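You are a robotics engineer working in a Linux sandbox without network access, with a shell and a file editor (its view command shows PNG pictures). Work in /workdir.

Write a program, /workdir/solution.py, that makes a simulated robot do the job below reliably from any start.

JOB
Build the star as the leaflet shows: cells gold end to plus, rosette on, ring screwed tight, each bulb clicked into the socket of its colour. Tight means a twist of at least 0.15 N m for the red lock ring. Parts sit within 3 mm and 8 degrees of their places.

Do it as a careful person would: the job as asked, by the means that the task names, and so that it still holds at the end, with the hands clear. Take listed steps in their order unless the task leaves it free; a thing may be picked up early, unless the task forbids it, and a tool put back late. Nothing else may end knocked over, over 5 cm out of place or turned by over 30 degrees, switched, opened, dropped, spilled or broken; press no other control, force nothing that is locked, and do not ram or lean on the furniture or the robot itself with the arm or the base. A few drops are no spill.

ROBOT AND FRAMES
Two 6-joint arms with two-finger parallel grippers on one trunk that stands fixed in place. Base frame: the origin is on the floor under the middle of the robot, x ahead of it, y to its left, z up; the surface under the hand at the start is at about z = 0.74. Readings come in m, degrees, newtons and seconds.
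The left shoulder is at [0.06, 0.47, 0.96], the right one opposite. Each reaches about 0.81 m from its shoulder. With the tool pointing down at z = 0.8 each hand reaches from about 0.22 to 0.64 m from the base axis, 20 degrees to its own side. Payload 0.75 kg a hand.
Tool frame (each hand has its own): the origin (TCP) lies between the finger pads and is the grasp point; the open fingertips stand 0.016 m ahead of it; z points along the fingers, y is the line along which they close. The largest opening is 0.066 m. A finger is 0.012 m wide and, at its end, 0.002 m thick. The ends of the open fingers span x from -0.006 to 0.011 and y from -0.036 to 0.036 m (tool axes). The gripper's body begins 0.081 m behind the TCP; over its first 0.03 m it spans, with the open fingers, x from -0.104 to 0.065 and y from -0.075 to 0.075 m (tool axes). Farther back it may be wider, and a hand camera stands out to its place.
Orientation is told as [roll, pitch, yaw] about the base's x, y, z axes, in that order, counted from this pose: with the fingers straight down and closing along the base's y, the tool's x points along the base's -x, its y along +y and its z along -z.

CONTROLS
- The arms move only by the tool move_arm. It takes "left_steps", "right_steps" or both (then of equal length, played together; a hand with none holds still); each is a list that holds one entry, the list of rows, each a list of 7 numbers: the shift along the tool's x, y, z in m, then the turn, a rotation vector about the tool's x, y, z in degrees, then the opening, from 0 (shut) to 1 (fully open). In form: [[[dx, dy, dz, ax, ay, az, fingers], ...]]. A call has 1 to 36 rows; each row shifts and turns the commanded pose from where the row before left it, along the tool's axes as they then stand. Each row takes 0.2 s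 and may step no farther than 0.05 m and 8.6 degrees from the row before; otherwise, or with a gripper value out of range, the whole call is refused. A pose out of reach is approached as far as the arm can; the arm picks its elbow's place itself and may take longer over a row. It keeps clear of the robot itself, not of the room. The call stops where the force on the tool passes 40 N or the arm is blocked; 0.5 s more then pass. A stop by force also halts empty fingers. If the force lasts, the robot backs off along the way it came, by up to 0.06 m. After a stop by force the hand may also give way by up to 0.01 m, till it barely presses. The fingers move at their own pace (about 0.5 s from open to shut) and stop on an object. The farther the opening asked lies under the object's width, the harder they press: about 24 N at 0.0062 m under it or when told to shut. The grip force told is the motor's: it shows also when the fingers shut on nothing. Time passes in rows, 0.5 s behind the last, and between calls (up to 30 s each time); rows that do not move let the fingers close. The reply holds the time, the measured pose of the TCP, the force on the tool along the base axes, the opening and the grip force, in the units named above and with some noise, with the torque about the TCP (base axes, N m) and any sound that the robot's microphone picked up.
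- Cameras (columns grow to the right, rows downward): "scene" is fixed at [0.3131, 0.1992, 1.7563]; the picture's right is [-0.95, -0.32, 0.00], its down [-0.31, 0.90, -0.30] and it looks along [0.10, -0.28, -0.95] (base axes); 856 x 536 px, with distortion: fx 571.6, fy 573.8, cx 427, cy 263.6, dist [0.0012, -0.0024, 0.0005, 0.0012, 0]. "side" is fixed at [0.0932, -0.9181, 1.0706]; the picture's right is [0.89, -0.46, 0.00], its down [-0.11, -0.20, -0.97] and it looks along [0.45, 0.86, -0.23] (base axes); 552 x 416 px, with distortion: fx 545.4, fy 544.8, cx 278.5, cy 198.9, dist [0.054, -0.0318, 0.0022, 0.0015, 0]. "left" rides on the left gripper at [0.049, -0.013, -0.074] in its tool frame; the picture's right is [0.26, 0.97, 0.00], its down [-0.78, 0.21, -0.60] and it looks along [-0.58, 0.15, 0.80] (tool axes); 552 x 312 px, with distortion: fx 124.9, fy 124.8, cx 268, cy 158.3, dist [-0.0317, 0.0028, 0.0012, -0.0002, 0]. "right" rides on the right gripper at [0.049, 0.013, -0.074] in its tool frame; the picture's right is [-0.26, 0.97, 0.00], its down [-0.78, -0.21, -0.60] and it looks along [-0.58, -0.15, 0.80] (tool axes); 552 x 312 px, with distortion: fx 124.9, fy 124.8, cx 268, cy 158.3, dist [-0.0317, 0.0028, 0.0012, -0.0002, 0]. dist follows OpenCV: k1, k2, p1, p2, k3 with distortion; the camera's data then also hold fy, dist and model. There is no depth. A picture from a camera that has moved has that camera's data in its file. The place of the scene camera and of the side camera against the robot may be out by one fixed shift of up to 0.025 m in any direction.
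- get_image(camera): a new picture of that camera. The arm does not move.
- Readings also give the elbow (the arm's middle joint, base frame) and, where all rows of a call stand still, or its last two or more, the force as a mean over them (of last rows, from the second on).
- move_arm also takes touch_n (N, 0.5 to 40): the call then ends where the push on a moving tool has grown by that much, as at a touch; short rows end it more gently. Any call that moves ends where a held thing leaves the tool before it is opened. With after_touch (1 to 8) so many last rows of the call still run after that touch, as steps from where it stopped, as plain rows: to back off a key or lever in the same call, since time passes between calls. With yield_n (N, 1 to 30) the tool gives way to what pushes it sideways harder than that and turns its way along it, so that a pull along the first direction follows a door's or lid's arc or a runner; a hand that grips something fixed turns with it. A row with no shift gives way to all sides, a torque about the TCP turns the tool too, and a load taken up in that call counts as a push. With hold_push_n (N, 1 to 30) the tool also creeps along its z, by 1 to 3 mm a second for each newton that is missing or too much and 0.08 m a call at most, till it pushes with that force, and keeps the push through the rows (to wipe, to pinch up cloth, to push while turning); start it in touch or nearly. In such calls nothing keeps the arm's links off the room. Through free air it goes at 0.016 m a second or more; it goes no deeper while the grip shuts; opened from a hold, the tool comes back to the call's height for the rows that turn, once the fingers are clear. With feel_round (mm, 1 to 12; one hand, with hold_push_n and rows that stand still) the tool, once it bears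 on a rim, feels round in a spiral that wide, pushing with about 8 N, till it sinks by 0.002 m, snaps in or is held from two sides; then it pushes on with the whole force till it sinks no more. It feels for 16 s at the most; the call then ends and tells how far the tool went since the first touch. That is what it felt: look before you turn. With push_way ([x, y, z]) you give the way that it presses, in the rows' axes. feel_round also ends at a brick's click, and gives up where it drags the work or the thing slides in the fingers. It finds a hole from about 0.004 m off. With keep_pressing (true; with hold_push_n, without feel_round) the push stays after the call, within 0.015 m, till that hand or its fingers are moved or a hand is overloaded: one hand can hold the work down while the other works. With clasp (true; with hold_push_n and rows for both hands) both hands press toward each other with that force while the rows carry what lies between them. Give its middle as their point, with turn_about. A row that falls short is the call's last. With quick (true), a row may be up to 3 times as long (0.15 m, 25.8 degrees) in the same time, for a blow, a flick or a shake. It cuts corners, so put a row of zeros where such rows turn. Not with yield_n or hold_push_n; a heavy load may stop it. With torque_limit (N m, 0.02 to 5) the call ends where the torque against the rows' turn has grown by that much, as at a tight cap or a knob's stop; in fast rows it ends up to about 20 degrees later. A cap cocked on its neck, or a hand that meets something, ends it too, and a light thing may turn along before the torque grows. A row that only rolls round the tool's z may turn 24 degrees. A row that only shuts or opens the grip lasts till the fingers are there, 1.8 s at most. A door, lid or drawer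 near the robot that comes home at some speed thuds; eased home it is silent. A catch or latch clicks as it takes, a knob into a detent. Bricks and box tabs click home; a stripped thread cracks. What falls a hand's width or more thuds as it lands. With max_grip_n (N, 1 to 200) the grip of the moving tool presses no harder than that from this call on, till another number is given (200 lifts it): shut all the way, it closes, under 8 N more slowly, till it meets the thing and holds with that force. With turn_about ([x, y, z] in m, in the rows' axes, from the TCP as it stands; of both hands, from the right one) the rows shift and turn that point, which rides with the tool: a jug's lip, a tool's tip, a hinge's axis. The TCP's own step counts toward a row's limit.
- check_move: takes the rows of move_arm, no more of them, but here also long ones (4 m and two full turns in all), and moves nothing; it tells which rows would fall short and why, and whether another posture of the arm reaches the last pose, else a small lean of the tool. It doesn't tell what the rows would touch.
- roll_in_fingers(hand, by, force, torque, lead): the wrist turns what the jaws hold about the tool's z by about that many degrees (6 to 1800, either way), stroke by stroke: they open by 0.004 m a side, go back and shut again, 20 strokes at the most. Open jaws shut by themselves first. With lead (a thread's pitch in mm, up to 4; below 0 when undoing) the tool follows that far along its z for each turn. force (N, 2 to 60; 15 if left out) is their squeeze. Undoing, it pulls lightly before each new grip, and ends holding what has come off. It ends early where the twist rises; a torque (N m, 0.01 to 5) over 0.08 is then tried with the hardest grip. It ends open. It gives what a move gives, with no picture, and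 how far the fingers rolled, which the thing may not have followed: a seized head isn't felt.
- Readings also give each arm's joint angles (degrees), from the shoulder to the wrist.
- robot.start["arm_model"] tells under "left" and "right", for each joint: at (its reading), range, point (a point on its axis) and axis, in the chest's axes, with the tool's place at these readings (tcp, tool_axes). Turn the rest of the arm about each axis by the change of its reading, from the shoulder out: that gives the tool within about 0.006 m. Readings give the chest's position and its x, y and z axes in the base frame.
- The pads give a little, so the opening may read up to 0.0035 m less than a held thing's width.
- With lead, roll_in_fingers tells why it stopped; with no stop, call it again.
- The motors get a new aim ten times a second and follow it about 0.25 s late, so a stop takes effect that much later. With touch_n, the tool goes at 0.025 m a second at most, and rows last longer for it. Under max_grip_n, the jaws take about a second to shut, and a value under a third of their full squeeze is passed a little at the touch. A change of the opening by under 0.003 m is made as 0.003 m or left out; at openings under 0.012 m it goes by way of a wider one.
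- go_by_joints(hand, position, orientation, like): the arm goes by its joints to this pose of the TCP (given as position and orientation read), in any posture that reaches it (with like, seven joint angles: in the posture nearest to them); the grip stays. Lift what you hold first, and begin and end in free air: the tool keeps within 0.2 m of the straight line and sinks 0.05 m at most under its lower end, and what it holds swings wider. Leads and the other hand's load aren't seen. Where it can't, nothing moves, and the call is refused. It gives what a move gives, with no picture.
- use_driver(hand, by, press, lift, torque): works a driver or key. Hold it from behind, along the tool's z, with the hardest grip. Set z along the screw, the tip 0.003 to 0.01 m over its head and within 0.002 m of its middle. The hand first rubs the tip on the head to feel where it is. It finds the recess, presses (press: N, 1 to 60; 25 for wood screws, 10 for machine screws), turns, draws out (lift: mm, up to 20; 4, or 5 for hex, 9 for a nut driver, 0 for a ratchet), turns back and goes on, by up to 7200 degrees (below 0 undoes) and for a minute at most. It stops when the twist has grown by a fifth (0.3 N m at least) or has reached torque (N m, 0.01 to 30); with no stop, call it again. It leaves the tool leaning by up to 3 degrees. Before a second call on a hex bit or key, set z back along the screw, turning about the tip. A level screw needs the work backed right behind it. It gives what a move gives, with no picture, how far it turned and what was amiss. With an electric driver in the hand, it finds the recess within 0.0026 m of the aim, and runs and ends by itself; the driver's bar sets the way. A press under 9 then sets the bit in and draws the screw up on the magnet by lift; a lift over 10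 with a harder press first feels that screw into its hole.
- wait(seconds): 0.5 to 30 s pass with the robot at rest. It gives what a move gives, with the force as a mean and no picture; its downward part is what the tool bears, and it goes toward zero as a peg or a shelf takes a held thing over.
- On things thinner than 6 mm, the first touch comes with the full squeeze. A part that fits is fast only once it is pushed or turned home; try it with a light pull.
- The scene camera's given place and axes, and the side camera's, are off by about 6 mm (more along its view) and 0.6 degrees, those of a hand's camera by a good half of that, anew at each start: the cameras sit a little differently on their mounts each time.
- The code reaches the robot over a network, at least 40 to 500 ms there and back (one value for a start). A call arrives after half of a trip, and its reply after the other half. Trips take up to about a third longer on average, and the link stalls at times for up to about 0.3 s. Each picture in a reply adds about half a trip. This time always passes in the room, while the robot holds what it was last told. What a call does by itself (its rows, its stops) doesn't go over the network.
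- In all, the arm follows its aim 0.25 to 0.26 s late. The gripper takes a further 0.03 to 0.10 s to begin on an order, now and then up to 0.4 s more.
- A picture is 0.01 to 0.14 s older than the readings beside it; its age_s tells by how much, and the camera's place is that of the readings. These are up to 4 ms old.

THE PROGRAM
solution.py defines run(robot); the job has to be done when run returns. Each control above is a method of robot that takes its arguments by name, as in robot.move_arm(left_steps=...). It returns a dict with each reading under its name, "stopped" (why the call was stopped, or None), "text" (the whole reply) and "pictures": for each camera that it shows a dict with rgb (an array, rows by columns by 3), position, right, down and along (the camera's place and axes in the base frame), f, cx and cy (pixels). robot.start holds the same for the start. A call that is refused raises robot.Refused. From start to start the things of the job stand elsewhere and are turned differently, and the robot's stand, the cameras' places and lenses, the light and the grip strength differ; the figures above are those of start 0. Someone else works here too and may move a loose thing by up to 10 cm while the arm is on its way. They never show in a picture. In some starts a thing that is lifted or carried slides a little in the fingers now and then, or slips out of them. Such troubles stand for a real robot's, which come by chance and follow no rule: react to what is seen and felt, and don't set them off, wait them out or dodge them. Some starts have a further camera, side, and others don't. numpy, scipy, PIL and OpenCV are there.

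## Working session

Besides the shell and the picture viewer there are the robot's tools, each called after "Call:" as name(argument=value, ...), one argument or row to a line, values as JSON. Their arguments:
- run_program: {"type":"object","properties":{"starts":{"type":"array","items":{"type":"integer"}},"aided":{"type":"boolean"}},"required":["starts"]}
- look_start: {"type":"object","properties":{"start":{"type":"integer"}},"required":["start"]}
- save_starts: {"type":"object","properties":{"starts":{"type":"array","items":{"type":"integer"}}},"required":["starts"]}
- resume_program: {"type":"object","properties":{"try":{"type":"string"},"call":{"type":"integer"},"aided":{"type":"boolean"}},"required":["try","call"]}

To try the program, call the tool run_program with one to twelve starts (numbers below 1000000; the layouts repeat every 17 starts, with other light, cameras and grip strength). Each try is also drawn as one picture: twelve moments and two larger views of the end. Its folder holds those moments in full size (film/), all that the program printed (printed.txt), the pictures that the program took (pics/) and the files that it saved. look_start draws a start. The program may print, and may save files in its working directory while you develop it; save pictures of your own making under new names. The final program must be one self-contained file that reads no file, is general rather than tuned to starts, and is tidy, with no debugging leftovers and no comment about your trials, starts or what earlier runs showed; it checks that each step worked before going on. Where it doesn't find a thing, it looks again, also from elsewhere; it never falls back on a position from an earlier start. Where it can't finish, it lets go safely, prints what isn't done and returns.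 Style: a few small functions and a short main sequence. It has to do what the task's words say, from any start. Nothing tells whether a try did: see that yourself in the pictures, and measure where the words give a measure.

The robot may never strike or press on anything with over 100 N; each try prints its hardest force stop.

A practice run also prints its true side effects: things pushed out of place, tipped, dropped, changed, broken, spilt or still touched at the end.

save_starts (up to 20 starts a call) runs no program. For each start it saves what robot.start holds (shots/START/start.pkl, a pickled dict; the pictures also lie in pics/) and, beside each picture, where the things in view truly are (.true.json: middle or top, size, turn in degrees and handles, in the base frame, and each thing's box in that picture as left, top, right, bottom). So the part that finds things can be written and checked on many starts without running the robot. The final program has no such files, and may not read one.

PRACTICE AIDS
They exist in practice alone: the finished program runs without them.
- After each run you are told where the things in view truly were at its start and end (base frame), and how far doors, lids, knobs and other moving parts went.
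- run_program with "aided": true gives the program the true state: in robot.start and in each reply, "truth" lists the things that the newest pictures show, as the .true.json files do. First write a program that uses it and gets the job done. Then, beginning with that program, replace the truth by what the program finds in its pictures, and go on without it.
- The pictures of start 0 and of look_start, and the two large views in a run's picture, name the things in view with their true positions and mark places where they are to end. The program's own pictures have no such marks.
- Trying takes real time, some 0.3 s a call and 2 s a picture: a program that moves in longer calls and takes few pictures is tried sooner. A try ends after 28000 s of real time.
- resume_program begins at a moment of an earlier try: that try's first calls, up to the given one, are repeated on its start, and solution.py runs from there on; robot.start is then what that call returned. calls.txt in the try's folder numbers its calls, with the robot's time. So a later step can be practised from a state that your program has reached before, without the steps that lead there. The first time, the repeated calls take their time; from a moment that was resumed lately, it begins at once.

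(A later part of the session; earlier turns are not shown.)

```bash
cd /workdir; cat src/60_planning.py src/70_bench.py
```

```text
# ---------------------------------------------------------------- planning

GRID = 0.002
TILTS = (0, 15, 25, 35, 45, 50)
Grasp = namedtuple("Grasp", "cost arm attitude width")
Plan = namedtuple("Plan", "cost grasp target")
Stroke = namedtuple("Stroke", "cost arm tool way")


def cell_of(points):
    index = np.round((points[..., :2] - MAP_CORNER) / GRID).astype(int)
    return tuple(np.clip(index[..., k], 0, round(MAP_SIZE[k] / GRID) - 1) for k in (0, 1))


def widen(heights, margin):
    return cv2.dilate(heights, cv2.getStructuringElement(cv2.MORPH_ELLIPSE, (2 * round(margin / GRID) + 1,) * 2))


class Relief:
    """The heights of the table, the robot's stand, the leaflet and some things, to tell where there is room."""

    def __init__(self, things):
        self.things, x = things, map_points(0, GRID)[..., 0]
        self.heights = np.select([x < 0.205, x > 0.79], [0.845, 1.0], TABLE).astype(np.float32)
        for thing in things:
            points = apply(thing.pose, thing.points)
            np.maximum.at(self.heights, cell_of(points), points[:, 2].astype(np.float32))
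        self.widened = [widen(self.heights, margin) for margin in (0.002, 0.006, 0.012)]

    def including(self, thing):
        return Relief([*self.things, thing])

    def room(self, points, level):
        return (points[:, 2] - self.widened[level][cell_of(points)]).min()

    def crowding(self, tool, opening):
        """0 where the hand has ample room, 1 or 2 where it has less and infinity where it does not fit."""
        finger = FINGER_POINTS + [0, opening / 2, 0]
        fingers, body = apply(tool, np.r_[finger, finger * [1, -1, 1]]), apply(tool, HAND_POINTS)
        fingers[:, 2] = np.maximum(fingers[:, 2], TABLE + 0.002)
        if self.room(fingers, 0) < 0.001 or self.room(body, 1) < 0.005:
            return np.inf
        return int(self.room(fingers, 1) < 0.001) + int(self.room(body, 2) < 0.01)


def strain(arm, tool):
    """How near a pose is to the arm's limits; infinity if it, or the way down to it, is beyond them."""
    q = arm.solve(tool)
    if q is None or arm.solve(shift(z=0.04) @ tool, q) is None:
        return np.inf
    spare = np.minimum(q - arm.offsets - JOINT_LOW, JOINT_HIGH - q + arm.offsets)
    return 2 * (np.maximum(0, 1 - spare / [10, 12, 20, 25, 10, 25])**2).sum() + max(0, 1 - (q[4] - 20) / 15)**2


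def grip_pose(thing, attitude, width):
    """The tool's pose on a thing, with the open fingertips just off its floor, and how far that raised it.

    The attitude is a heading, counted from a lying thing's axis, a tilt toward it and a lean to the side.
    """
    heading, tilt, lean = attitude
    pose, flat = thing.pose, is_lying(thing.pose)
    centre = pose[:3, 3] + max(thing.floor, 0) * UP
    floor = pose[2, 3] + (max(thing.floor, -thing.width / 2) if flat else thing.floor)
    heading += bearing(pose[:, 2]) * flat
    tool = shift(*centre) @ turn("z", heading) @ turn("x", lean) @ turn("y", 180 - tilt) @ shift(*-PINCH)
    tips = np.array(list(product((-0.002, 0.008), np.array([-1, 1]) * (width + PLAY + 0.005) / 2, [FINGERTIP])))
    rise = max(0, floor + 0.0015 - apply(tool, tips)[:, 2].min()) / way_up(tool)[2]
    return shift(*rise * way_up(tool)) @ tool, rise * flat


def attitudes(thing):
    """The attitudes in which the fingers can hold a thing, each with the width between them and a cost."""
    if not is_lying(thing.pose):
        return [((heading, tilt, 0), thing.width, 0) for heading in range(0, 360, 20) for tilt in TILTS]
    across = [((end + skew, tilt, lean), thing.width, (skew / 12)**2 + (lean / 15)**2) for end, skew, tilt, lean
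              in product((0, 180), (0, -18, 18), (-45, -40, -35, -30, -15, 0, 15, 30, 45), range(-30, 31, 10))]
    return across + [((side, tilt, 0), 0.05, 3) for side in (-90, 90) for tilt in TILTS if not thing.socket]


def grasps(arms, thing, relief):
    """The ways to grip a thing where it rests, best first; those tried before or seen end-on count as worse."""
    found = []
    for attitude, width, cost in attitudes(thing):
        tool, rise = grip_pose(thing, attitude, width)
        cost += (attitude[1] / 50)**2 + (max(rise - 0.002, 0) / 0.004)**2
        for arm in arms if rise < 0.0085 else ():
            total = cost + strain(arm, tool)
            if total < np.inf:
                eye = apply(inv(thing.pose), arm.camera(tool)[:3, 3])
                total += 5 * (is_lying(thing.pose) and abs(angle_between(eye, UP) - 90) > 62)
                total += sum(2 for old in thing.tried if old.arm is arm and norm(np.subtract(old.attitude, attitude)) < 15)
                found.append(Grasp(total + relief.crowding(tool, width + PLAY), arm, attitude, width))
    return sorted((grasp for grasp in found if grasp.cost < np.inf), key=lambda grasp: grasp.cost)


def placing(arm, held, width, target, relief):
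    """The cost of the best way to put a held part at a target, and the target spun about its axis for it."""
    best = np.inf, target
    for spin in range(0, 360, 6):
        tool = target @ turn("z", spin) @ inv(held)
        cost = (angle_between(tool[:3, 2], -UP) / 50)**2 + (tool[2, 1] / 0.25)**2
        cost += strain(arm, tool) if cost < min(best[0], 6) else np.inf
        if cost < best[0]:
            cost += relief.crowding(tool, width + 0.006)
            best = min(best, (cost, target @ turn("z", spin)), key=lambda entry: entry[0])
    return best


def plan_move(options, thing, target, relief):
    """The best of some grasps for taking a thing to a target, at an infinite cost if none of them will do."""
    best, known = Plan(np.inf, None, None), {}
    for grasp in options:
        if grasp.cost >= best.cost:
            break
        held = inv(grip_pose(thing, grasp.attitude, grasp.width)[0]) @ thing.pose
        key = grasp.arm, grasp.width, *np.round(held[:3, 2], 2)
        if key not in known:
            known[key] = placing(grasp.arm, held, grasp.width, target, relief)[0]
        if grasp.cost + known[key] < best.cost:
            best = Plan(grasp.cost + known[key], grasp, target)
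    return best


def free_rests(part, arm, occupied):
    """Poses in which a part could lie for an arm, those with most room, in good reach and close by first."""
    points = map_points(TABLE, 0.04).reshape(-1, 3)
    clear = GRID * cv2.distanceTransform((~occupied).astype(np.uint8), cv2.DIST_L2, 3)[cell_of(points)]
    rests = []
    for point, room in zip(points, clear - np.abs(part.profile).max()):
        inward = (SHOULDER[arm.side] - point)[:2]
        if room > 0.012 and 0.25 < norm(inward) < 0.6 and abs(point[1]) < 0.54:
            cost = abs(norm(inward) - 0.45) - 3 * min(room, 0.04) + 0.3 * norm(point - part.pose[:3, 3])
            rests += [(cost + abs(yaw) / 1500, shift(*point[:2]) @ turn("z", bearing(inward) + yaw) @ part.rests[0])
                      for yaw in ((0, 30, -30, 60, -60, 90, -90) if is_lying(part.rests[0]) else (0,))]
    return [pose for _, pose in sorted(rests, key=lambda entry: entry[0])]


def plan_fitting(arms, part, star, relief):
    return plan_move(grasps(arms, part, relief.including(part)), part, star.pose @ part.seat, relief)


def plan_detour(arms, part, star, relief, keep_free=False):
    """The best way to lay a part down elsewhere, counting what it costs to fit it from there."""
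    options, best = grasps(arms, part, relief.including(part)), Plan(np.inf, None, None)
    able = [SHOULDER[side] for side in {grasp.arm.side for grasp in options}]
    later = Relief([star if thing.name == star.name else thing for thing in relief.things])
    for arm in sorted(arms, key=lambda arm: norm(SHOULDER[arm.side] - part.pose[:3, 3])):
        rests = [rest for rest in free_rests(part, arm, (relief.heights > TABLE + 0.002) | keep_free)
                 if any(norm((shoulder - rest[:3, 3])[:2]) < 0.62 for shoulder in able)]
        for count, rest in enumerate(rests[:50]):
            if best.cost < 4 + count / 5:
                break
            plan = plan_move(options, part, rest, relief)
            if plan.cost / 2 < best.cost:
                onward = plan_fitting([arm], part.at(rest), star, later).cost
                best = min(best, plan._replace(cost=plan.cost / 2 + min(onward, 30)), key=lambda entry: entry.cost)
    return best


def plan_nudge(arms, part, relief, length=0.04):
    """The best stroke of the fingertips for pushing a part to where it can be gripped."""
    best, around = Stroke(np.inf, None, None, None), relief.including(part)
    points, centre = apply(part.pose, part.points), part.pose[:3, 3]
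    for angle in range(0, 360, 20):
        way, moved = polar(1, angle), part.at(shift(*polar(length, angle)) @ part.pose)
        if min(relief.room(points + far * way, 0) for far in (length / 2, length)) < -0.005:
            continue
        onward = min((grasp.cost for grasp in grasps(arms, moved, relief.including(moved))), default=20)
        back = np.r_[(centre + ((points - centre) @ way).min() * way)[:2], points[:, 2].min() + 0.003]
        for arm, behind, skew, tilt in product(arms, (0.012, 0.022, 0.032), range(-180, 180, 30), (0, 20, 35, 50)):
            tool = pointing(back - behind * way, angle + skew, tilt) @ shift(z=-FINGERTIP)
            stroke = (behind + length) * way
            cost = onward + 100 * behind + (tilt / 50)**2 + abs(np.sin(np.radians(skew)))
            cost += strain(arm, tool) + strain(arm, shift(*stroke) @ tool) if cost < best.cost else 0
            if cost < best.cost:
                cost += around.crowding(tool, PLAY) + relief.crowding(shift(*stroke) @ tool, PLAY)
                best = min(best, Stroke(cost, arm, tool, stroke), key=lambda entry: entry.cost)
    return best


# With its post here and a socket toward the right shoulder, all of the star is in good reach.
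BEST_PLACE = np.array([0.405, 0.01, TABLE])


def glide(start, end, late=1, turn_late=1, count=12):
    """Level poses from one to another; the shift along y and the turn come late by these powers."""
    way, swing = end[:3, 3] - start[:3, 3], wrap(bearing(end[:, 0]) - bearing(start[:, 0]))
    return [shift(*start[:3, 3] + way * [part, part**late, 0]) @ turn("z", bearing(start[:, 0]) + swing * part**turn_late)
            for part in np.linspace(0, 1, count)]


def swept(path, margin):
    """The cells of the table that the star passes over or near."""
    area = np.zeros(np.round(MAP_SIZE / GRID).astype(int), np.uint8)
    for pose in path:
        outline = [np.c_[cell_of(apply(pose, STAR_CORNERS))[::-1]].astype(np.int32)]
        cv2.polylines(cv2.fillPoly(area, outline, 1), outline, True, 1, round(2 * margin / GRID))
    return area > 0


def in_the_way(things, area):
    return [thing for thing in things if thing.pose is not None and area[cell_of(apply(thing.pose, thing.points[::7]))].any()]


def plan_slide(star, blocks, parts):
    """The way along which to slide the star into good reach, past the blocks and through few parts."""
    best, yaw = (np.inf, None), bearing(star.pose[:, 0])
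    for x, y, skew in product((0, -0.015, 0.015, -0.03, 0.03), (0, -0.015, 0.015, -0.03, 0.03), (0, -8, 8, -16, 16)):
        point = BEST_PLACE + [x, y, 0]
        swing = (bearing(SHOULDER["right"] - point) + skew - SOCKET_ANGLE["orange"] - yaw) % 72
        for swing, late, turn_late in product((swing, swing - 72), (1, 3), (1, 3, 0.5)):
            cost = (x * x + y * y) / 0.015**2 + (skew / 8)**2 + (swing / 45)**2 + 0.1 * (late != 1) + 0.1 * (turn_late != 1)
            if cost < best[0]:
                way = star.pose, shift(*point) @ turn("z", yaw + swing), late, turn_late
                path = glide(*way)[1:]
                cost += 8 * len(in_the_way(blocks, swept(path, 0.008))) + len(in_the_way(parts, swept(path, 0.016)))
                best = min(best, (cost, way), key=lambda entry: entry[0])
    return glide(*best[1], count=40)


# ------------------------------------------------------------------- bench

# Poses from which a hand camera is calibrated: distance short of the star, heading, tilt, roll and height.
LOOKOUTS = [(0, 0, 25, 0, 0.93), (0, 30, 10, -60, 0.9), (0.17, 20, 50, 0, 0.88), (0.2, -15, 30, 20, 0.95),
            (0, -35, 35, 0, 0.88), (0, -30, 10, 60, 0.9)]
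AFAR = {"level": 0.02, "height": 0.02, "dip": 0.6}


class Bench:
    """The robot and what it knows of the things on the table."""

    def __init__(self, robot):
        self.robot, self.arms = robot, [Arm(robot, side) for side in SHOULDER]
        self.star = Thing("star frame", star_shape, STAR_POINTS, 0.25, 0.026, 0.042)
        self.blocks = [Block("bulb holder", 0.19, 0.11, 0.018), Block("cell rest", 0.07, 0.084, 0.0065)]
        self.cells = [make_cell("first", 0.04), make_cell("second", -0.04)]
        self.rosette, self.ring = make_rosette(), make_ring()
        self.bulbs = [make_bulb(colour) for colour in ("white", *SOCKETS)]
        self.parts = [*self.cells, self.rosette, self.ring, *self.bulbs]
        self.scene_pose = camera_pose(robot.start["pictures"]["scene"])
        self.sightings, self.stars, self.home, self.tight = [], [], None, False

    def set_star(self, pose):
        self.star.pose = pose
        for part in self.parts:
            part.pose = pose @ part.seat if part.seated else part.pose

    def relief(self, without=None):
        return Relief([thing for thing in [self.star, *self.blocks, *self.parts]
                       if thing.pose is not None and thing is not without])

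    def nearest(self, point):
        return min(self.arms, key=lambda arm: norm(point - SHOULDER[arm.side]))

    def scene(self):
        picture = self.robot.get_image(camera="scene")["pictures"]["scene"]
        return View(picture, self.scene_pose, white_of(picture, self.scene_pose, None))

    def overview(self):
        """Move both arms aside, and find the star in a picture of the scene camera."""
        for arm in self.arms:
            arm.park()
        for _ in range(3):
            view = self.scene()
            pose = find(view, self.star, **AFAR)
            if pose is not None:
                self.set_star(pose)
                return view
        raise Trouble("the star frame is not to be seen")

    def calibrate(self):
        """Look at the star from several sides with both hands; then bring the scene camera into line."""
        for _ in range(3):
            self.overview()
            before, sightings = self.star.pose, []
            for arm in self.arms:
                outward = bearing(before[:3, 3] - SHOULDER[arm.side])
                for short, heading, tilt, roll, height in LOOKOUTS:
                    poses = (pointing(before[:3, 3] * [1, 1, 0] - polar(short + more, outward, -height),
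                                      outward + heading, tilt) @ turn("z", roll) for more in np.arange(0, 0.3, 0.02))
                    pose = next(filter(arm.is_easy, poses), None)
                    if pose is not None:
                        arm.travel(pose)
                        sightings.append(sight_star(arm, len(self.stars), before))
                arm.park()
            self.overview()
            sightings = [sighting for sighting in sightings if sighting]
            if gap(before, self.star.pose) < 0.003 and len(sightings) >= 8:
                self.sightings += sightings
                self.stars = calibrate(self.arms, self.sightings, self.stars + [before])
                self.scene_pose = self.stars[-1] @ inv(self.star.pose) @ self.scene_pose
                return self.set_star(self.stars[-1])
        raise Trouble("the hand cameras could not be calibrated")

    def locate(self, view, part, hub=0.062):
        """Search a view for a part, which may also lie on something else, but not this near to the star's post."""
        taken = [(apply(self.star.pose, centre), 0.018) for centre in SOCKETS.values()] + [(self.star.pose[:3, 3], hub)]
        taken += [(other.pose[:3, 3], 0.012) for other in self.parts if other is not part and other.pose is not None]
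        part.pose = spot(view, part, taken, self.blocks[0])
        if part.pose is not None and (is_lying(part.pose) or part.bore):
            rise = np.median(self.relief(part).heights[cell_of(apply(part.pose, part.points))]) - TABLE
            ray = (view.pose - part.pose)[:3, 3]
            raised = shift(*ray * rise / ray[2]) @ part.pose
            part.pose = fit(view, part.shape, raised, slack(raised)).pose

    def survey(self):
        """Bring the poses of all loose things up to date; those not seen become None."""
        view = self.overview()
        for thing in self.blocks:
            thing.pose = find(view, thing)
        loose = [part for part in self.parts if not part.seated]
        for part in loose:
            part.pose = measure(view, part, part.pose)
        for part in loose:
            if part.pose is None:
                self.locate(view, part)
```

```bash
cd /workdir; cat src/80_handling.py src/90_job.py
```

```text
# ---------------------------------------------------------------- handling

# Where a part is tried, about the measured place of its seat, until it goes in.
TRIALS = [np.zeros(3), *polar(0.002, np.array([0, 180, 60, 240, 120, 300]))]


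def squared(held):
    """A pose in the tool's frame after the pads have centred the thing and brought its axis into line."""
    axis = held[:3, 2] * ([0, 1, 0] if abs(held[1, 2]) > 0.7 else [1, 0, 1])
    pose = from_step([0, 0, 0, *np.degrees(np.cross(held[:3, 2], axis / norm(axis)))]) @ held
    pose[:3, 3] = held[:3, 3] * [1, 0, 1]
    return pose


def in_hand(arm, view):
    """The pose of the held part in the tool's frame, measured anew; as it was if it cannot be made out."""
    if not arm.grips():
        raise Trouble(f"the {arm.load.name} slipped from the fingers")
    swing = 10 if arm.load.socket else 4
    pose = measure_closely(view, arm.load, arm.pose @ arm.held, (0.003, 0.003, 0.003, swing, swing, 0.01))
    return arm.held if pose is None else inv(arm.pose) @ pose


def approach(bench, arm, tool, width):
    """Bring the open hand to stand over a pose, with the other arm out of the way; gives its view."""
    for other in bench.arms:
        if other is not arm:
            other.park()
    arm.width = width
    arm.fingers(width + PLAY)
    arm.travel(shift(*0.04 * way_up(tool)) @ tool)
    return arm.look()


def confirm(view, thing):
    """Measure a thing in a close view, where it has to be about as it was last seen."""
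    if isinstance(thing, Part):
        pose = measure_closely(view, thing, thing.pose, slack(thing.pose, height=0.002, dip=7 if thing.socket else 1))
        pose = pose if shows(view, thing, pose) else None
    else:
        pose = measure(view, thing, thing.pose, height=0.002, dip=1)
    if pose is None or gap(thing.pose, pose) > 0.012:
        raise Trouble(f"the {thing.name} is not where it was")
    thing.pose = pose


def grip(bench, thing, grasp):
    """Measure a thing from close by and shut the fingers on it, a little higher if they catch on something wider."""
    arm = grasp.arm
    note('grip', thing.name, arm.side, grasp.attitude, grasp.width, round(grasp.cost, 1))  # dev
    thing.tried.append(grasp)
    confirm(approach(bench, arm, grip_pose(thing, grasp.attitude, grasp.width)[0], grasp.width), thing)
    tool = grip_pose(thing, grasp.attitude, grasp.width)[0]
    for rise in (0, 0.002):
        arm.descend(shift(z=rise) @ tool, (0.022, 0.009, 0), way_up(tool))
        note('  down', err(arm, tool, PINCH), arm.q.round(), arm.reading('force'))  # dev
        arm.held = squared(inv(arm.pose) @ thing.pose)
        opening = arm.fingers(0)
        if arm.grips():
            return
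        arm.fingers(grasp.width + PLAY)
        note('  shut to', opening)  # dev
        if opening < grasp.width:
            break
    raise Trouble(f"the fingers found no hold on the {thing.name}")


def pick(bench, part, grasp):
    arm = grasp.arm
    grip(bench, part, grasp)
    arm.load, part.clicked = part, False
    arm.lift()
    arm.held = in_hand(arm, arm.look())


def release(arm):
    """Ease off, open the fingers a little and draw the hand up and away."""
    arm.load = None
    arm.hop(arm.pose)
    arm.fingers(arm.width + 0.007)
    arm.lift()


def carry(bench, arm, target, height):
    """Bring the held part to stand over a target; gives the target, spun to suit the hand."""
    cost, target = placing(arm, arm.held, arm.width, target, bench.relief(arm.load))
    note('  carry', round(cost, 1), mm(to_step(target))[:3])  # dev
    if cost == np.inf:
        raise Trouble(f"the hand has no room to put the {arm.load.name}")
    hover = shift(z=height) @ target @ inv(arm.held)
    near = gap(arm.pose, hover) < 0.03 and row_count(arm.pose, hover, 0.1, 30) == 1
    (arm.line if near else arm.travel)(hover)
    return target


def lay_down(bench, arm, rest):
    rest = carry(bench, arm, rest, 0.03)
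    arm.held = in_hand(arm, arm.look())
    arm.descend(rest @ inv(arm.held), (0.01, 0))
    arm.load.pose = rest
    release(arm)


def nudge(bench, part):
    """Push a part that cannot be gripped a little way with the fingertips."""
    cost, arm, tool, way = plan_nudge(bench.arms, part, bench.relief(part))
    note('nudge', part.name, round(cost, 1), way)  # dev
    if arm is None:
        raise Trouble(f"the {part.name} is out of reach")
    planned = part.pose
    confirm(approach(bench, arm, tool, 0), part)
    tool = shift(*(part.pose - planned)[:2, 3]) @ tool
    arm.descend(tool, (0.022, 0.009, 0), way_up(tool))
    if (arm.pose - tool)[2, 3] > 0.004:
        raise Trouble(f"the fingers found no room behind the {part.name}")
    arm.line(shift(*way) @ tool)
    arm.line(shift(*way * 0.85) @ tool)
    arm.lift()


def line_up(bench, arm):
    """Hover over the held part's seat until the part and the star are as expected; gives the tool's pose at the seat."""
    part, star = arm.load, bench.star
    for _ in range(3):
        planned, held = star.pose, arm.held
        seat = inv(planned) @ carry(bench, arm, planned @ part.seat, part.entry + 0.025)
        view = arm.look()
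        arm.held = in_hand(arm, view)
        found = (measure(view, mark, planned, level=0.006, height=0.003, dip=0.5) for mark in (part.socket, GLIMPSE) if mark)
        pose = next((pose for pose in found if pose is not None), None)
        note('  hover', pose is not None and mm(to_step(inv(planned @ seat) @ pose @ seat)))  # dev
        pose = measure(bench.scene(), star, planned) if pose is None else pose
        if pose is None:
            break
        bench.set_star(pose)
        if gap(planned @ seat, pose @ seat) < 0.012 and angle_between(held[:3, 2], arm.held[:3, 2]) < 6:
            return pose @ seat @ inv(arm.held)
    raise Trouble("the star frame is not where it was")


def feel_in(arm, goal):
    """Lower the held part lightly into its seat, trying round about while it is blocked; tells whether it went in."""
    entry = arm.load.entry
    for offset in TRIALS:
        trial = shift(*offset) @ goal
        arm.descend(trial, (entry + 0.012, entry + 0.003))
        over = err(arm, goal, PINCH)  # dev
        arm.descend(trial, [entry - 0.006])
        note('  over', over, 'in', err(arm, goal, PINCH))  # dev
        if (arm.pose - goal)[2, 3] < entry - 0.0035:
            arm.hop(trial)
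            return True
    return False


def push_home(bench, arm):
    """Put the held part into its seat and push, harder each time, until it clicks, if it is a part that does."""
    part = arm.load
    for harder in (0, 5, 10):
        goal = line_up(bench, arm)
        if feel_in(arm, goal):
            before, q0 = err(arm, goal, PINCH), arm.q  # dev
            with suppress(Trouble):
                arm.bear(part.push + harder)
            note('  pressed', before, err(arm, goal, PINCH), (arm.q - q0).round(1), part.clicked, arm.reading('force'), heard(arm))  # dev
            if part.clicked or part.bore or not arm.grips():
                return release(arm)
        arm.hop(arm.pose)
        arm.lift()
    raise Trouble(f"the {part.name} did not go into its seat")


def let_go(bench):
    """After a mishap, put back what is still held and take the hands away."""
    for arm in bench.arms:
        mishaps = suppress(Trouble, bench.robot.Refused)
        with mishaps:
            arm.hop(arm.pose)
            if arm.load and arm.grips() and not arm.load.clicked:
                lay_down(bench, arm, arm.load.pose)
        with mishaps:
            if arm.pose[2, 3] < TRAVEL_HEIGHT or arm.opening == 0:
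                release(arm)
        with mishaps:
            arm.park()


# --------------------------------------------------------------------- job

# A plan that costs more than this is weighed against a detour.
EASY = 7.0
# The twist, as it reads, at which the ring is well over the 0.15 N m asked.
TIGHT = 0.35


def get_ready(bench):
    for arm in bench.arms:
        arm.park()
        if not arm.find_mount():
            raise Trouble(f"the {arm.side} camera does not show the fingers")
    bench.calibrate()


def move_aside(bench, part, plan):
    if plan.grasp is None:
        return nudge(bench, part)
    pick(bench, part, plan.grasp)
    lay_down(bench, plan.grasp.arm, plan.target)


def slide_star(bench):
    """Slide the star, by its post, to where the hands reach all of it; a part in its way is moved first instead."""
    star, loose = bench.star, [part for part in bench.parts if not part.seated]
    path = plan_slide(star, bench.blocks, loose)
    blocking = in_the_way(loose, swept(path, 0.016))
    note('slide', mm(to_step(path[0]))[[0, 1, 5]], mm(to_step(path[-1]))[[0, 1, 5]], [p.name for p in blocking + in_the_way(bench.blocks, swept(path, 0.008))])  # dev
    if blocking:
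        part = max(blocking, key=lambda part: len(grasps(bench.arms, part, bench.relief())))
        plan = plan_detour(bench.arms, part, star.at(path[-1]), bench.relief(part), swept(path, 0.02))
        return move_aside(bench, part, plan)
    star.width = bench.ring.width if bench.ring.seated else star.width
    star.floor = bench.ring.seat[2, 3] + 0.003 if bench.rosette.seated else star.floor
    steps = [pose @ inv(path[0]) for pose in path]
    costs = {grasp: grasp.cost + max(strain(grasp.arm, step @ grip_pose(star, grasp.attitude, star.width)[0])
                                     for step in steps[3::6]) for grasp in grasps(bench.arms, star, bench.relief())}
    if min(costs.values(), default=np.inf) == np.inf:
        raise Trouble("the star frame is out of reach")
    grasp = min(costs, key=costs.get)
    grip(bench, star, grasp)
    grasp.arm.follow(grasp.arm.path_through([step @ grasp.arm.pose for step in steps]))
    release(grasp.arm)
    star.pose = path[-1]
    bench.calibrate()
    bench.home = path[-1]
    bench.bulbs[1:] = sorted(bench.bulbs[1:], key=lambda bulb: -norm((star.pose @ bulb.seat)[:3, 3] - SHOULDER["right"]))
    note('slid', mm(to_step(inv(path[-1]) @ star.pose)));residuals(bench)  # dev


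def check_seat(bench, part, view):
    """Look whether a part is on its seat, where the ring may still ride high on its thread, and whether it is fast."""
    seat = bench.star.pose @ part.seat
    high = shift(z=0.006 * (part is bench.ring)) @ seat
    pose = measure_closely(view, part, high, slack(high, 0.004, 0.003, 4))
    there = pose is not None and norm((pose - high)[:3, 3]) < 0.01 or part.clicked and shows(view, part, seat)
    note('  seat', pose is not None and mm(to_step(inv(high) @ pose)), shows(view, part, seat), there)  # dev
    part.seated = there and (part.clicked or part.bore > 0)
    part.pose = seat if part.seated else pose if there else None


def search(bench, part):
    """Look for a part with the hand cameras, on its seat and over the table, and then near the post."""
    seat = (bench.star.pose @ part.seat)[:3, 3]
    arm = bench.nearest(seat)
    check_seat(bench, part, approach(bench, arm, pointing(seat + 0.02 * UP, bearing(seat - SHOULDER[arm.side]), 25), 0.05))
    for arm, (reach, heading) in product(bench.arms, ((0.45, -55), (0.45, -25), (0.4, 5), (0.3, -80))):
        if part.pose is None:
            heading *= np.sign(SHOULDER[arm.side][1])
            bench.locate(approach(bench, arm, pointing(SHOULDER[arm.side] + polar(reach, heading), heading, 0), 0.05), part)
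    if part.pose is None:
        bench.locate(bench.overview(), part, hub=0.02)
    if part.pose is None:
        raise Trouble(f"the {part.name} is not to be seen")


def install(part, bench):
    """Fit a part; if no grip will do for that, bring it to a better place on the table instead."""
    if part.pose is None:
        search(bench, part)
    if part.seated:
        return
    relief = bench.relief(part)
    plan = plan_fitting(bench.arms, part, bench.star, relief)
    note('plan', part.name, round(plan.cost, 1))  # dev
    if plan.cost > EASY:
        detour = plan_detour(bench.arms, part, bench.star, relief)
        note('detour', round(detour.cost, 1))  # dev
        if detour.cost <= plan.cost:
            return move_aside(bench, part, detour)
    pick(bench, part, plan.grasp)
    push_home(bench, plan.grasp.arm)
    check_seat(bench, part, plan.grasp.arm.look())
    if not part.seated:
        raise Trouble(f"the {part.name} is not fast on its seat")


def grip_ring(bench, arm, heading):
    """Measure the ring on the post and grip it with the fingertips clear of the rosette; gives its height."""
    star, ring = bench.star, bench.ring
    view = approach(bench, arm, pointing(star.pose[:3, 3] + (POST_TOP + FINGERTIP) * UP, heading, 0), ring.width)
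    confirm(view, star)
    bench.set_star(star.pose)
    pose = measure_closely(view, ring, shift(z=0.004) @ ring.pose, slack(ring.pose, level=0.001, height=0.006))
    if not shows(view, ring, pose):
        ring.seated, ring.pose = False, None
        raise Trouble("the ring is not to be seen on the post")
    height = (pose - ring.pose)[2, 3]
    arm.descend(pointing(ring.pose[:3, 3] + (max(height, 0) + 0.006 + FINGERTIP) * UP, heading, 0), (0.022, 0.009, 0))
    arm.fingers(0)
    note('  ring', round(height * 1e3, 1), mm(to_step(inv(ring.pose) @ arm.pose))[:3], arm.reading('finger_force'))  # dev
    if not arm.grips():
        raise Trouble("the fingers found no hold on the ring")
    return height


def twist_tight(arm):
    """Bear on the ring, so that the star stays, and twist in small steps; tells whether it got tight."""
    arm.bear(15)
    twists = []
    while len(twists) < 8 and not (len(twists) > 1 and min(twists[-2:]) > TIGHT):
        arm.roll([1.5, 1, 0, 0])
        twists.append(arm.twist())
    note('  twists', np.round(twists, 2), mm(to_step(arm.pose))[:3], arm.reading('force'), heard(arm))  # dev
    return min(twists[-2:]) > TIGHT


def tighten(bench):
    """Screw the ring down in strokes of the wrist until it is tight."""
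    post = bench.star.pose[:3, 3]
    arm = bench.nearest(post)
    for _ in range(9):
        height = grip_ring(bench, arm, bearing(post - SHOULDER[arm.side]) + 135)
        arm.bear(3)
        free = arm.roll([10] * 27, torque_limit=0.1)
        note('  stroke', mm(to_step(inv(bench.ring.pose) @ arm.pose))[:3], arm.q[5].round(), round(arm.twist(), 2), heard(arm))  # dev
        bench.tight = not free and twist_tight(arm) and height < 0.005
        release(arm)
        if bench.tight:
            return
        arm.roll([(-135 - arm.read_q[5]) / 14] * 14)
    raise Trouble("the ring does not get tight")


def steps_left(bench):
    """What is still to do, in the leaflet's order, as pairs of a description and a function."""
    def fitting(*parts):
        return [(f"fit the {part.name}", partial(install, part)) for part in parts if not part.seated]

    steps = fitting(*bench.cells, bench.rosette, bench.ring)
    steps += [("tighten the ring", tighten)] * (not bench.tight) + fitting(*bench.bulbs)
    if steps and (bench.home is None or gap(bench.star.pose, bench.home) > 0.04):
        steps.insert(0, ("slide the star into reach", slide_star))
    return [("calibrate the arms", get_ready)] * (not bench.stars) + steps


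def do_next(bench, tries):
    """Look at the table and do the next step, with a word about any mishap."""
    name = steps_left(bench)[0][0]
    try:
        if bench.stars:
            bench.survey()
        name, step = steps_left(bench)[0]
        note('=====', name)  # dev
        step(bench)
    except (Trouble, bench.robot.Refused) as trouble:
        print(f"While trying to {name}: {trouble}.")
        note('TROUBLE', trouble)  # dev
        let_go(bench)
    tries[name] += 1


def run(robot):
    bench, tries = Bench(robot), Counter()
    while steps_left(bench) and max(tries.values(), default=0) < 12:
        do_next(bench, tries)
    let_go(bench)
    left = ", ".join(name for name, _ in steps_left(bench))
    print(f"Not done: {left}." if left else "The star is built.")
```

```bash
cd /workdir; cat exlog.py exhelp.py simplan.py lib0.py nv.py mv.py hv.py sends.py
```

```text
import pickle,time
LOG=[]
np.set_printoptions(linewidth=200,suppress=True,precision=2)
_look=Arm.look
def look(self):
    v=_look(self)
    LOG.append(dict(h=self.side,pic=v.picture,pose=v.pose,tool=self.pose,read_q=self.read_q,n=self.robot._n,opening=self.reading('opening'),tag=TAG[0],cast=self.cast,by=__import__('sys')._getframe(1).f_code.co_name))
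    return v
Arm.look=look
TAG=['']
NOTES=[]
ROBOT=[None]
def note(*a):
    s=f'[{getattr(ROBOT[0],"_n",0)-1+BASE[0]}] '+' '.join(str(x) for x in a);NOTES.append(s)
    if LOUD[0]: print(s)
LOUD=[True];BASE=[0]
def dump(**kw):
    pickle.dump(dict(views=LOG,sends=SENDS,**kw),open('log.pkl','wb'));open('notes.txt','w').write('\n'.join(NOTES)+'\n')
def true(r,name): return [t for t in r['truth'] if t['name']==name]
def mm(step): return np.round(np.asarray(step)*[1e3,1e3,1e3,1,1,1],1)
SENDS=[]
_send=Arm.send
def send(self,aims,**o):
    r=dict(h=self.side,q0=self.read_q,aim0=self.aim,aims=np.array(aims),o=o,by=[f.name for f in __import__('traceback').extract_stack()[-4:-1]],n=self.robot._n-1+BASE[0],t0=self.reply['time'],opening=self.opening)
    d=_send(self,aims,**o);r.update(q1=self.read_q,t1=self.reply['time'],force=self.reading('force'),torque=self.reading('ft_torque'),stopped=self.reply.get('stopped'),offsets=self.offsets);SENDS.append(r);return d
Arm.send=send
_hop=Arm.hop
def hop(self,goal):
    r=dict(h=self.side,q0=self.read_q,aim0=self.aim,o={},by=[f.name for f in __import__('traceback').extract_stack()[-4:-1]],n=self.robot._n-1+BASE[0],t0=self.reply['time'],opening=self.opening)
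    try: _hop(self,goal)
    finally: r.update(aims=np.array([self.aim]),q1=self.read_q,t1=self.reply['time'],force=self.reading('force'),torque=self.reading('ft_torque'),stopped=self.reply.get('stopped'),offsets=self.offsets);SENDS.append(r)
Arm.hop=hop
_scene=Bench.scene
def scene(self):
    v=_scene(self);LOG.append(dict(h='scene',pic=v.picture,pose=v.pose,n=self.robot._n,tag=TAG[0],by=__import__('sys')._getframe(1).f_code.co_name));return v
Bench.scene=scene

def snap(robot,tag,cams=('side',)):
    for c in cams:
        try: LOG.append(dict(h=c,pic=robot.get_image(camera=c)['pictures'][c],tag=tag))
        except robot.Refused: pass
def err(a,T,pt=(0,0,0)): return np.round((apply(a.pose,pt)-apply(T,pt))*1e3,1)
def heard(a): return [l.replace('; the commanded pose is now the measured one','') for l in a.reply['text'].split('\n') if not l.startswith(('left','right','chest','time'))]
def keep(b,name='state',**kw):
    n=b.robot._n-1+BASE[0];note('kept',name)
    pickle.dump(dict(n=n,arms=[{k:x for k,x in a.__dict__.items() if k not in('robot','reply','load')} for a in b.arms],
      things=[{k:x for k,x in t.__dict__.items() if k in('pose','seated','width','floor','clicked')} for t in [b.star,*b.blocks,*b.parts]],scene_pose=b.scene_pose,stars=b.stars,home=b.home,tight=b.tight,order=[u.name for u in b.bulbs],
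      sightings=[(b.arms.index(s.arm),*s[1:]) for s in b.sightings],**kw),open(f'{name}.pkl','wb'))
def restore(robot):
    S=pickle.loads(STATE);ROBOT[0]=robot;BASE[0]=S['n']
    class R:
        start=dict(robot.start,pictures={k:dict(position=[0,0,0],right=[1,0,0],down=[0,1,0],along=[0,0,1]) for k in('left','right','scene')})
    b=Bench(R);b.robot=robot
    for a,d in zip(b.arms,S['arms']): a.__dict__.update(d);a.robot=robot;a.reply=robot.start
    for t,d in zip([b.star,*b.blocks,*b.parts],S['things']): t.__dict__.update(d)
    b.scene_pose,b.stars=S['scene_pose'],S['stars'];b.sightings=[Sighting(b.arms[s[0]],*s[1:]) for s in S['sightings']]
    b.home=S['home'];b.tight=S.get('tight',S['k']>7)
    if 'order' in S: b.bulbs.sort(key=lambda u:S['order'].index(u.name))
    return b,S
def residuals(b):
    r=np.array([mm(to_step(inv(s.arm.camera(forward(s.arm.side,s.read_q+s.arm.offsets))@s.seen)@b.stars[s.session])) for s in b.sightings])
    note('cal',len(r),'rms',np.sqrt((r**2).mean(0)),'max',np.abs(r).max(0),'z',round(b.stars[0][2,3]*1e3,1),[a.offsets.round(1) for a in b.arms])
import sys,time
from dev import *
import dev
G=dev.__dict__
def fake(i):
    class R: start=st(0)
    b=Bench(R);T=tr(i);b.star.pose=star_true(T)
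    for k in b.blocks:
        t=[t for t in T if t['name']==k.name]
        if t: k.pose=shift(*t[0]['centre'][:2],TABLE)@turn('z',t[0]['yaw'])
    cells=[t for t in T if t['name']=='penlight cell']
    for p in b.parts:
        t=cells.pop() if p.name=='cell' else ([t for t in T if p.name in t['name']] or [None])[0]
        if t is None: t=dict(centre=[.6,.45,.746],yaw=0,tilt=95)
        c=t['centre']
        if p.bore: p.pose=shift(*c[:2],TABLE)
        elif p.name=='cell': p.pose=shift(*c)@turn('z',t['yaw'])@turn('y',90)
        elif t['tilt']==0: p.pose=shift(*c)
        else: p.pose=shift(*c[:2])@turn('z',t['yaw']+77)@p.rests[1]
    return b
OUT=[]
def note(*a): pass
G['note']=note;G['residuals']=lambda b:None
Bench.survey=Bench.calibrate=lambda self:None
def pick(b,p,g): g.arm.load=p;g.arm.g=g
def lay_down(b,a,rest): OUT.append(f'{a.load.name[:3]}>{a.side[0]}({rest[0,3]:.2f},{rest[1,3]:.2f})');a.load.pose=rest
def push_home(b,a):
    p=a.load;g=a.g;held=inv(grip_pose(p,g.attitude,g.width)[0])@p.pose
    c=placing(a,held,g.width,b.star.pose@p.seat,b.relief(p))[0];OUT.append(f'[{p.name[:3]} {a.side[0]}{g.attitude[1]} {g.cost:.0f}+{c:.0f}]'.replace(' ','_'))
def check_seat(b,p,v): p.seated=True;b.set_star(b.star.pose)
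def grip(b,t,g): OUT.append(f'STAR {g.arm.side[0]}{g.attitude[:2]}');g.arm.read_q=g.arm.solve(grip_pose(t,g.attitude,g.width)[0])
Arm.look=lambda s:None;Arm.follow=lambda s,p:None
G.update(pick=pick,lay_down=lay_down,push_home=push_home,check_seat=check_seat,grip=grip,release=lambda a:None)
if __name__=='__main__':
  ims=[]
  for i in map(int,sys.argv[1:]):
    b=fake(i);OUT.clear();t0=time.time();s0=b.star.pose
    try:
        slide_star(b);h=b.home;b.set_star(h);OUT.append(f'->({h[0,3]:.3f},{h[1,3]:.3f},{(bearing(h[:,0])+18-bearing(SHOULDER["right"]-h[:3,3])+36)%72-36:.0f}) blocks:{len(in_the_way(b.blocks,swept([h],.003)))} {time.time()-t0:.0f}s')
        white,*col=b.bulbs;col.sort(key=lambda u:-norm((b.star.pose@u.seat)[:3,3]-SHOULDER['right']))
        for p in [*b.cells,b.rosette,b.ring,white,*col]: install(b,p)
    except Trouble as t: OUT.append('TROUBLE '+str(t))
    print(i,f'{time.time()-t0:.0f}s',' '.join(OUT),flush=True)
import pickle,json,numpy as np,cv2
from PIL import Image
def st(i): return pickle.load(open(f'/workdir/shots/{i}/start.pkl','rb'))
def tr(i):
    out={}
    import glob
    L=[]
    for f in sorted(glob.glob(f'/workdir/shots/{i}/pics/*.true.json')):
        for t in json.load(open(f))['things']:
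            if not any(u['name']==t['name'] and u['centre']==t['centre'] for u in L): L.append(t)
    return L
def save(a,n,s=1):
    if s!=1: a=cv2.resize(a,None,fx=s,fy=s,interpolation=cv2.INTER_CUBIC)
    Image.fromarray(a).save(f'/workdir/v/{n}.png')
def log(run):
    L=pickle.load(open(f'/workdir/runs/{run}/log.pkl','rb'));T={t[0]:t for t in L.get('truth',[])}
    for v in L['views']:
        if v['pic']['rgb'].ndim<3: v['pic']['rgb']=cv2.imdecode(v['pic']['rgb'],1)
        if v.get('n') in T: v['truth'],v['time']=T[v['n']][2:4]
        if v.get('n') is not None: v['call']=v['n']-1+L.get('base',0)
    return L
def grid(ims,nc):
    ims=list(ims)
    while len(ims)%nc: ims.append(np.zeros_like(ims[0]))
    return np.vstack([np.hstack(ims[i:i+nc]) for i in range(0,len(ims),nc)])
def plot(series,w=330,h=260,title='',xr=None,yr=None):
    im=np.full((h,w,3),255,np.uint8)
    X=np.concatenate([np.asarray(s[0]) for s in series]);Y=np.concatenate([np.asarray(s[1]) for s in series])
    x0,x1=xr or (X.min(),X.max()+1e-9);y0,y1=yr or (Y.min(),Y.max()+1e-9)
    f=lambda x,y:(int(10+(x-x0)/(x1-x0)*(w-20)),int(h-10-(y-y0)/(y1-y0)*(h-30)))
    cv2.line(im,f(x0,0),f(x1,0),(200,200,200));cv2.line(im,f(0,y0),f(0,y1),(200,200,200))
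    for s in series:
        pts=[f(x,y) for x,y in zip(s[0],s[1])]
        for p in pts: cv2.circle(im,p,2,s[2],-1)
        if len(s)>3: cv2.polylines(im,[np.array(pts)],False,s[2])
    cv2.putText(im,f'{title} x{x0:.1f}..{x1:.1f} y{y0:.2f}..{y1:.2f}',(3,13),0,.42,(0,0,0));cv2.rectangle(im,(0,0),(w-1,h-1),(0,0,0))
    return im
"""nv.py RUN a b [regex]: compact notes"""
import sys,re
a,b=(int(x) for x in sys.argv[2:4]) if len(sys.argv)>3 else (0,10**6)
for l in open(f'/workdir/runs/{sys.argv[1]}/notes.txt'):
    m=re.match(r'\[(\d+)\]',l)
    if not m or not a<=int(m[1])<=b or 'kept' in l: continue
    if len(sys.argv)>4 and not re.search(sys.argv[4],l): continue
    l=re.sub(r' +',' ',l).replace('[ ','[').replace(' ]',']')
    l=re.sub(r"'the \w+ tool went since the first touch: ",'',l);l=re.sub(r"stopped in row \d+ \(\w+ hand\): ",'',l).replace('it sank and bears again, or is held from two sides','sank').replace('; the commanded pose is now the measured one','')
    print(l.rstrip()[:170])
"""mv.py RUN...: movements of things between pictures that the program did not handle then"""
import sys,re,pickle,numpy as np
for run in sys.argv[1:]:
    L=pickle.load(open(f'runs/{run}/log.pkl','rb'));base=L.get('base',0)
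    grips=[(int(m[1]),'cell' if 'cell' in m[2] else m[2]) for l in open(f'runs/{run}/notes.txt') for m in [re.match(r'\[(\d+)\] (?:grip|nudge) (.*?) (left|right|\d)',l)] if m]
    last={};out=[]
    for n,cam,T,_ in L['truth']:
        n+=base-1;cur=([g for c,g in grips if c<=n] or ['-'])[-1]
        cells=[t for t in T or [] if t['name']=='penlight cell']
        for t in T or []:
            k=t['name'];c=np.array(t['centre'])
            if k=='penlight cell':
                if len(cells)<2: continue
                ks=[x for x in('cellA','cellB') if x in last]
                if len(ks)<2: k='cellA' if t is cells[0] else 'cellB'
                else:
                    a,b=(np.array(x['centre']) for x in cells);A,B=last['cellA'][1],last['cellB'][1]
                    if t is cells[0]: straight=min(np.linalg.norm(a-A),np.linalg.norm(b-B))<=min(np.linalg.norm(a-B),np.linalg.norm(b-A))
                    k=('cellA','cellB')[int((t is cells[1])==straight)]
            star=[x for x in T if x['name']=='star frame']
            on=star and k!='star frame' and np.linalg.norm(c[:2]-star[0]['centre'][:2])<.14 and c[2]>.762
            if k in last:
                d=np.linalg.norm(c-last[k][1])*1e3;prev=([g for c_,g in grips if c_<=last[k][0]] or ['-'])[-1]
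                mine=any(g in t['name'] for g in(cur,prev)) and not(cam=='scene' and last[k][2]=='scene')
                if d>(6 if k=='star frame' else 2.5) and not mine and not on: out.append(f"{last[k][0]}-{n} {k} {d:.0f}mm (at {cur})")
            last[k]=n,c,cam
    print(run,'; '.join(out))
"""hv.py name RUN:call ... : hand views, middle part enlarged"""
import sys
from dev import *
ims=[];C={}
for a in sys.argv[2:]:
    r,c=a.split(':');L=C.setdefault(r,None) or log(r);C[r]=L
    v=min((v for v in L['views'] if v.get('call') is not None and v['h']!='scene'),key=lambda v:abs(v['call']-int(c)))
    im=cv2.resize(v['pic']['rgb'][10:190,200:340],None,fx=2.8,fy=2.8,interpolation=cv2.INTER_CUBIC);cv2.putText(im,f"{r[-7:]} {v['call']} {v['by']} {v['tag'][8:]}",(5,18),0,.5,(0,255,0),1);ims.append(im)
save(grid(ims,4),sys.argv[1])
import sys
from dev import *
L=log(sys.argv[1]);a,b=(int(x) for x in sys.argv[2:4]) if len(sys.argv)>2 else (0,10**6)
for s in L['sends']:
    if not a<=s['n']<=b: continue
    off=s['offsets']
    P=forward(s['h'],s['q1']+off);C=forward(s['h'],s['aims'][-1]+off)
    print(s['n'],s['h'][0],'/'.join(s['by'][-2:]),len(s['aims']),(apply(P,PINCH)*1e3).round(1),'cmd-',((apply(C,PINCH)-apply(P,PINCH))*1e3).round(1),'dq',(s['aims'][-1]-s['q1']).round(1),s['force'],(s['stopped'] or '')[:40],round(s['t1']-s['t0'],1))
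```

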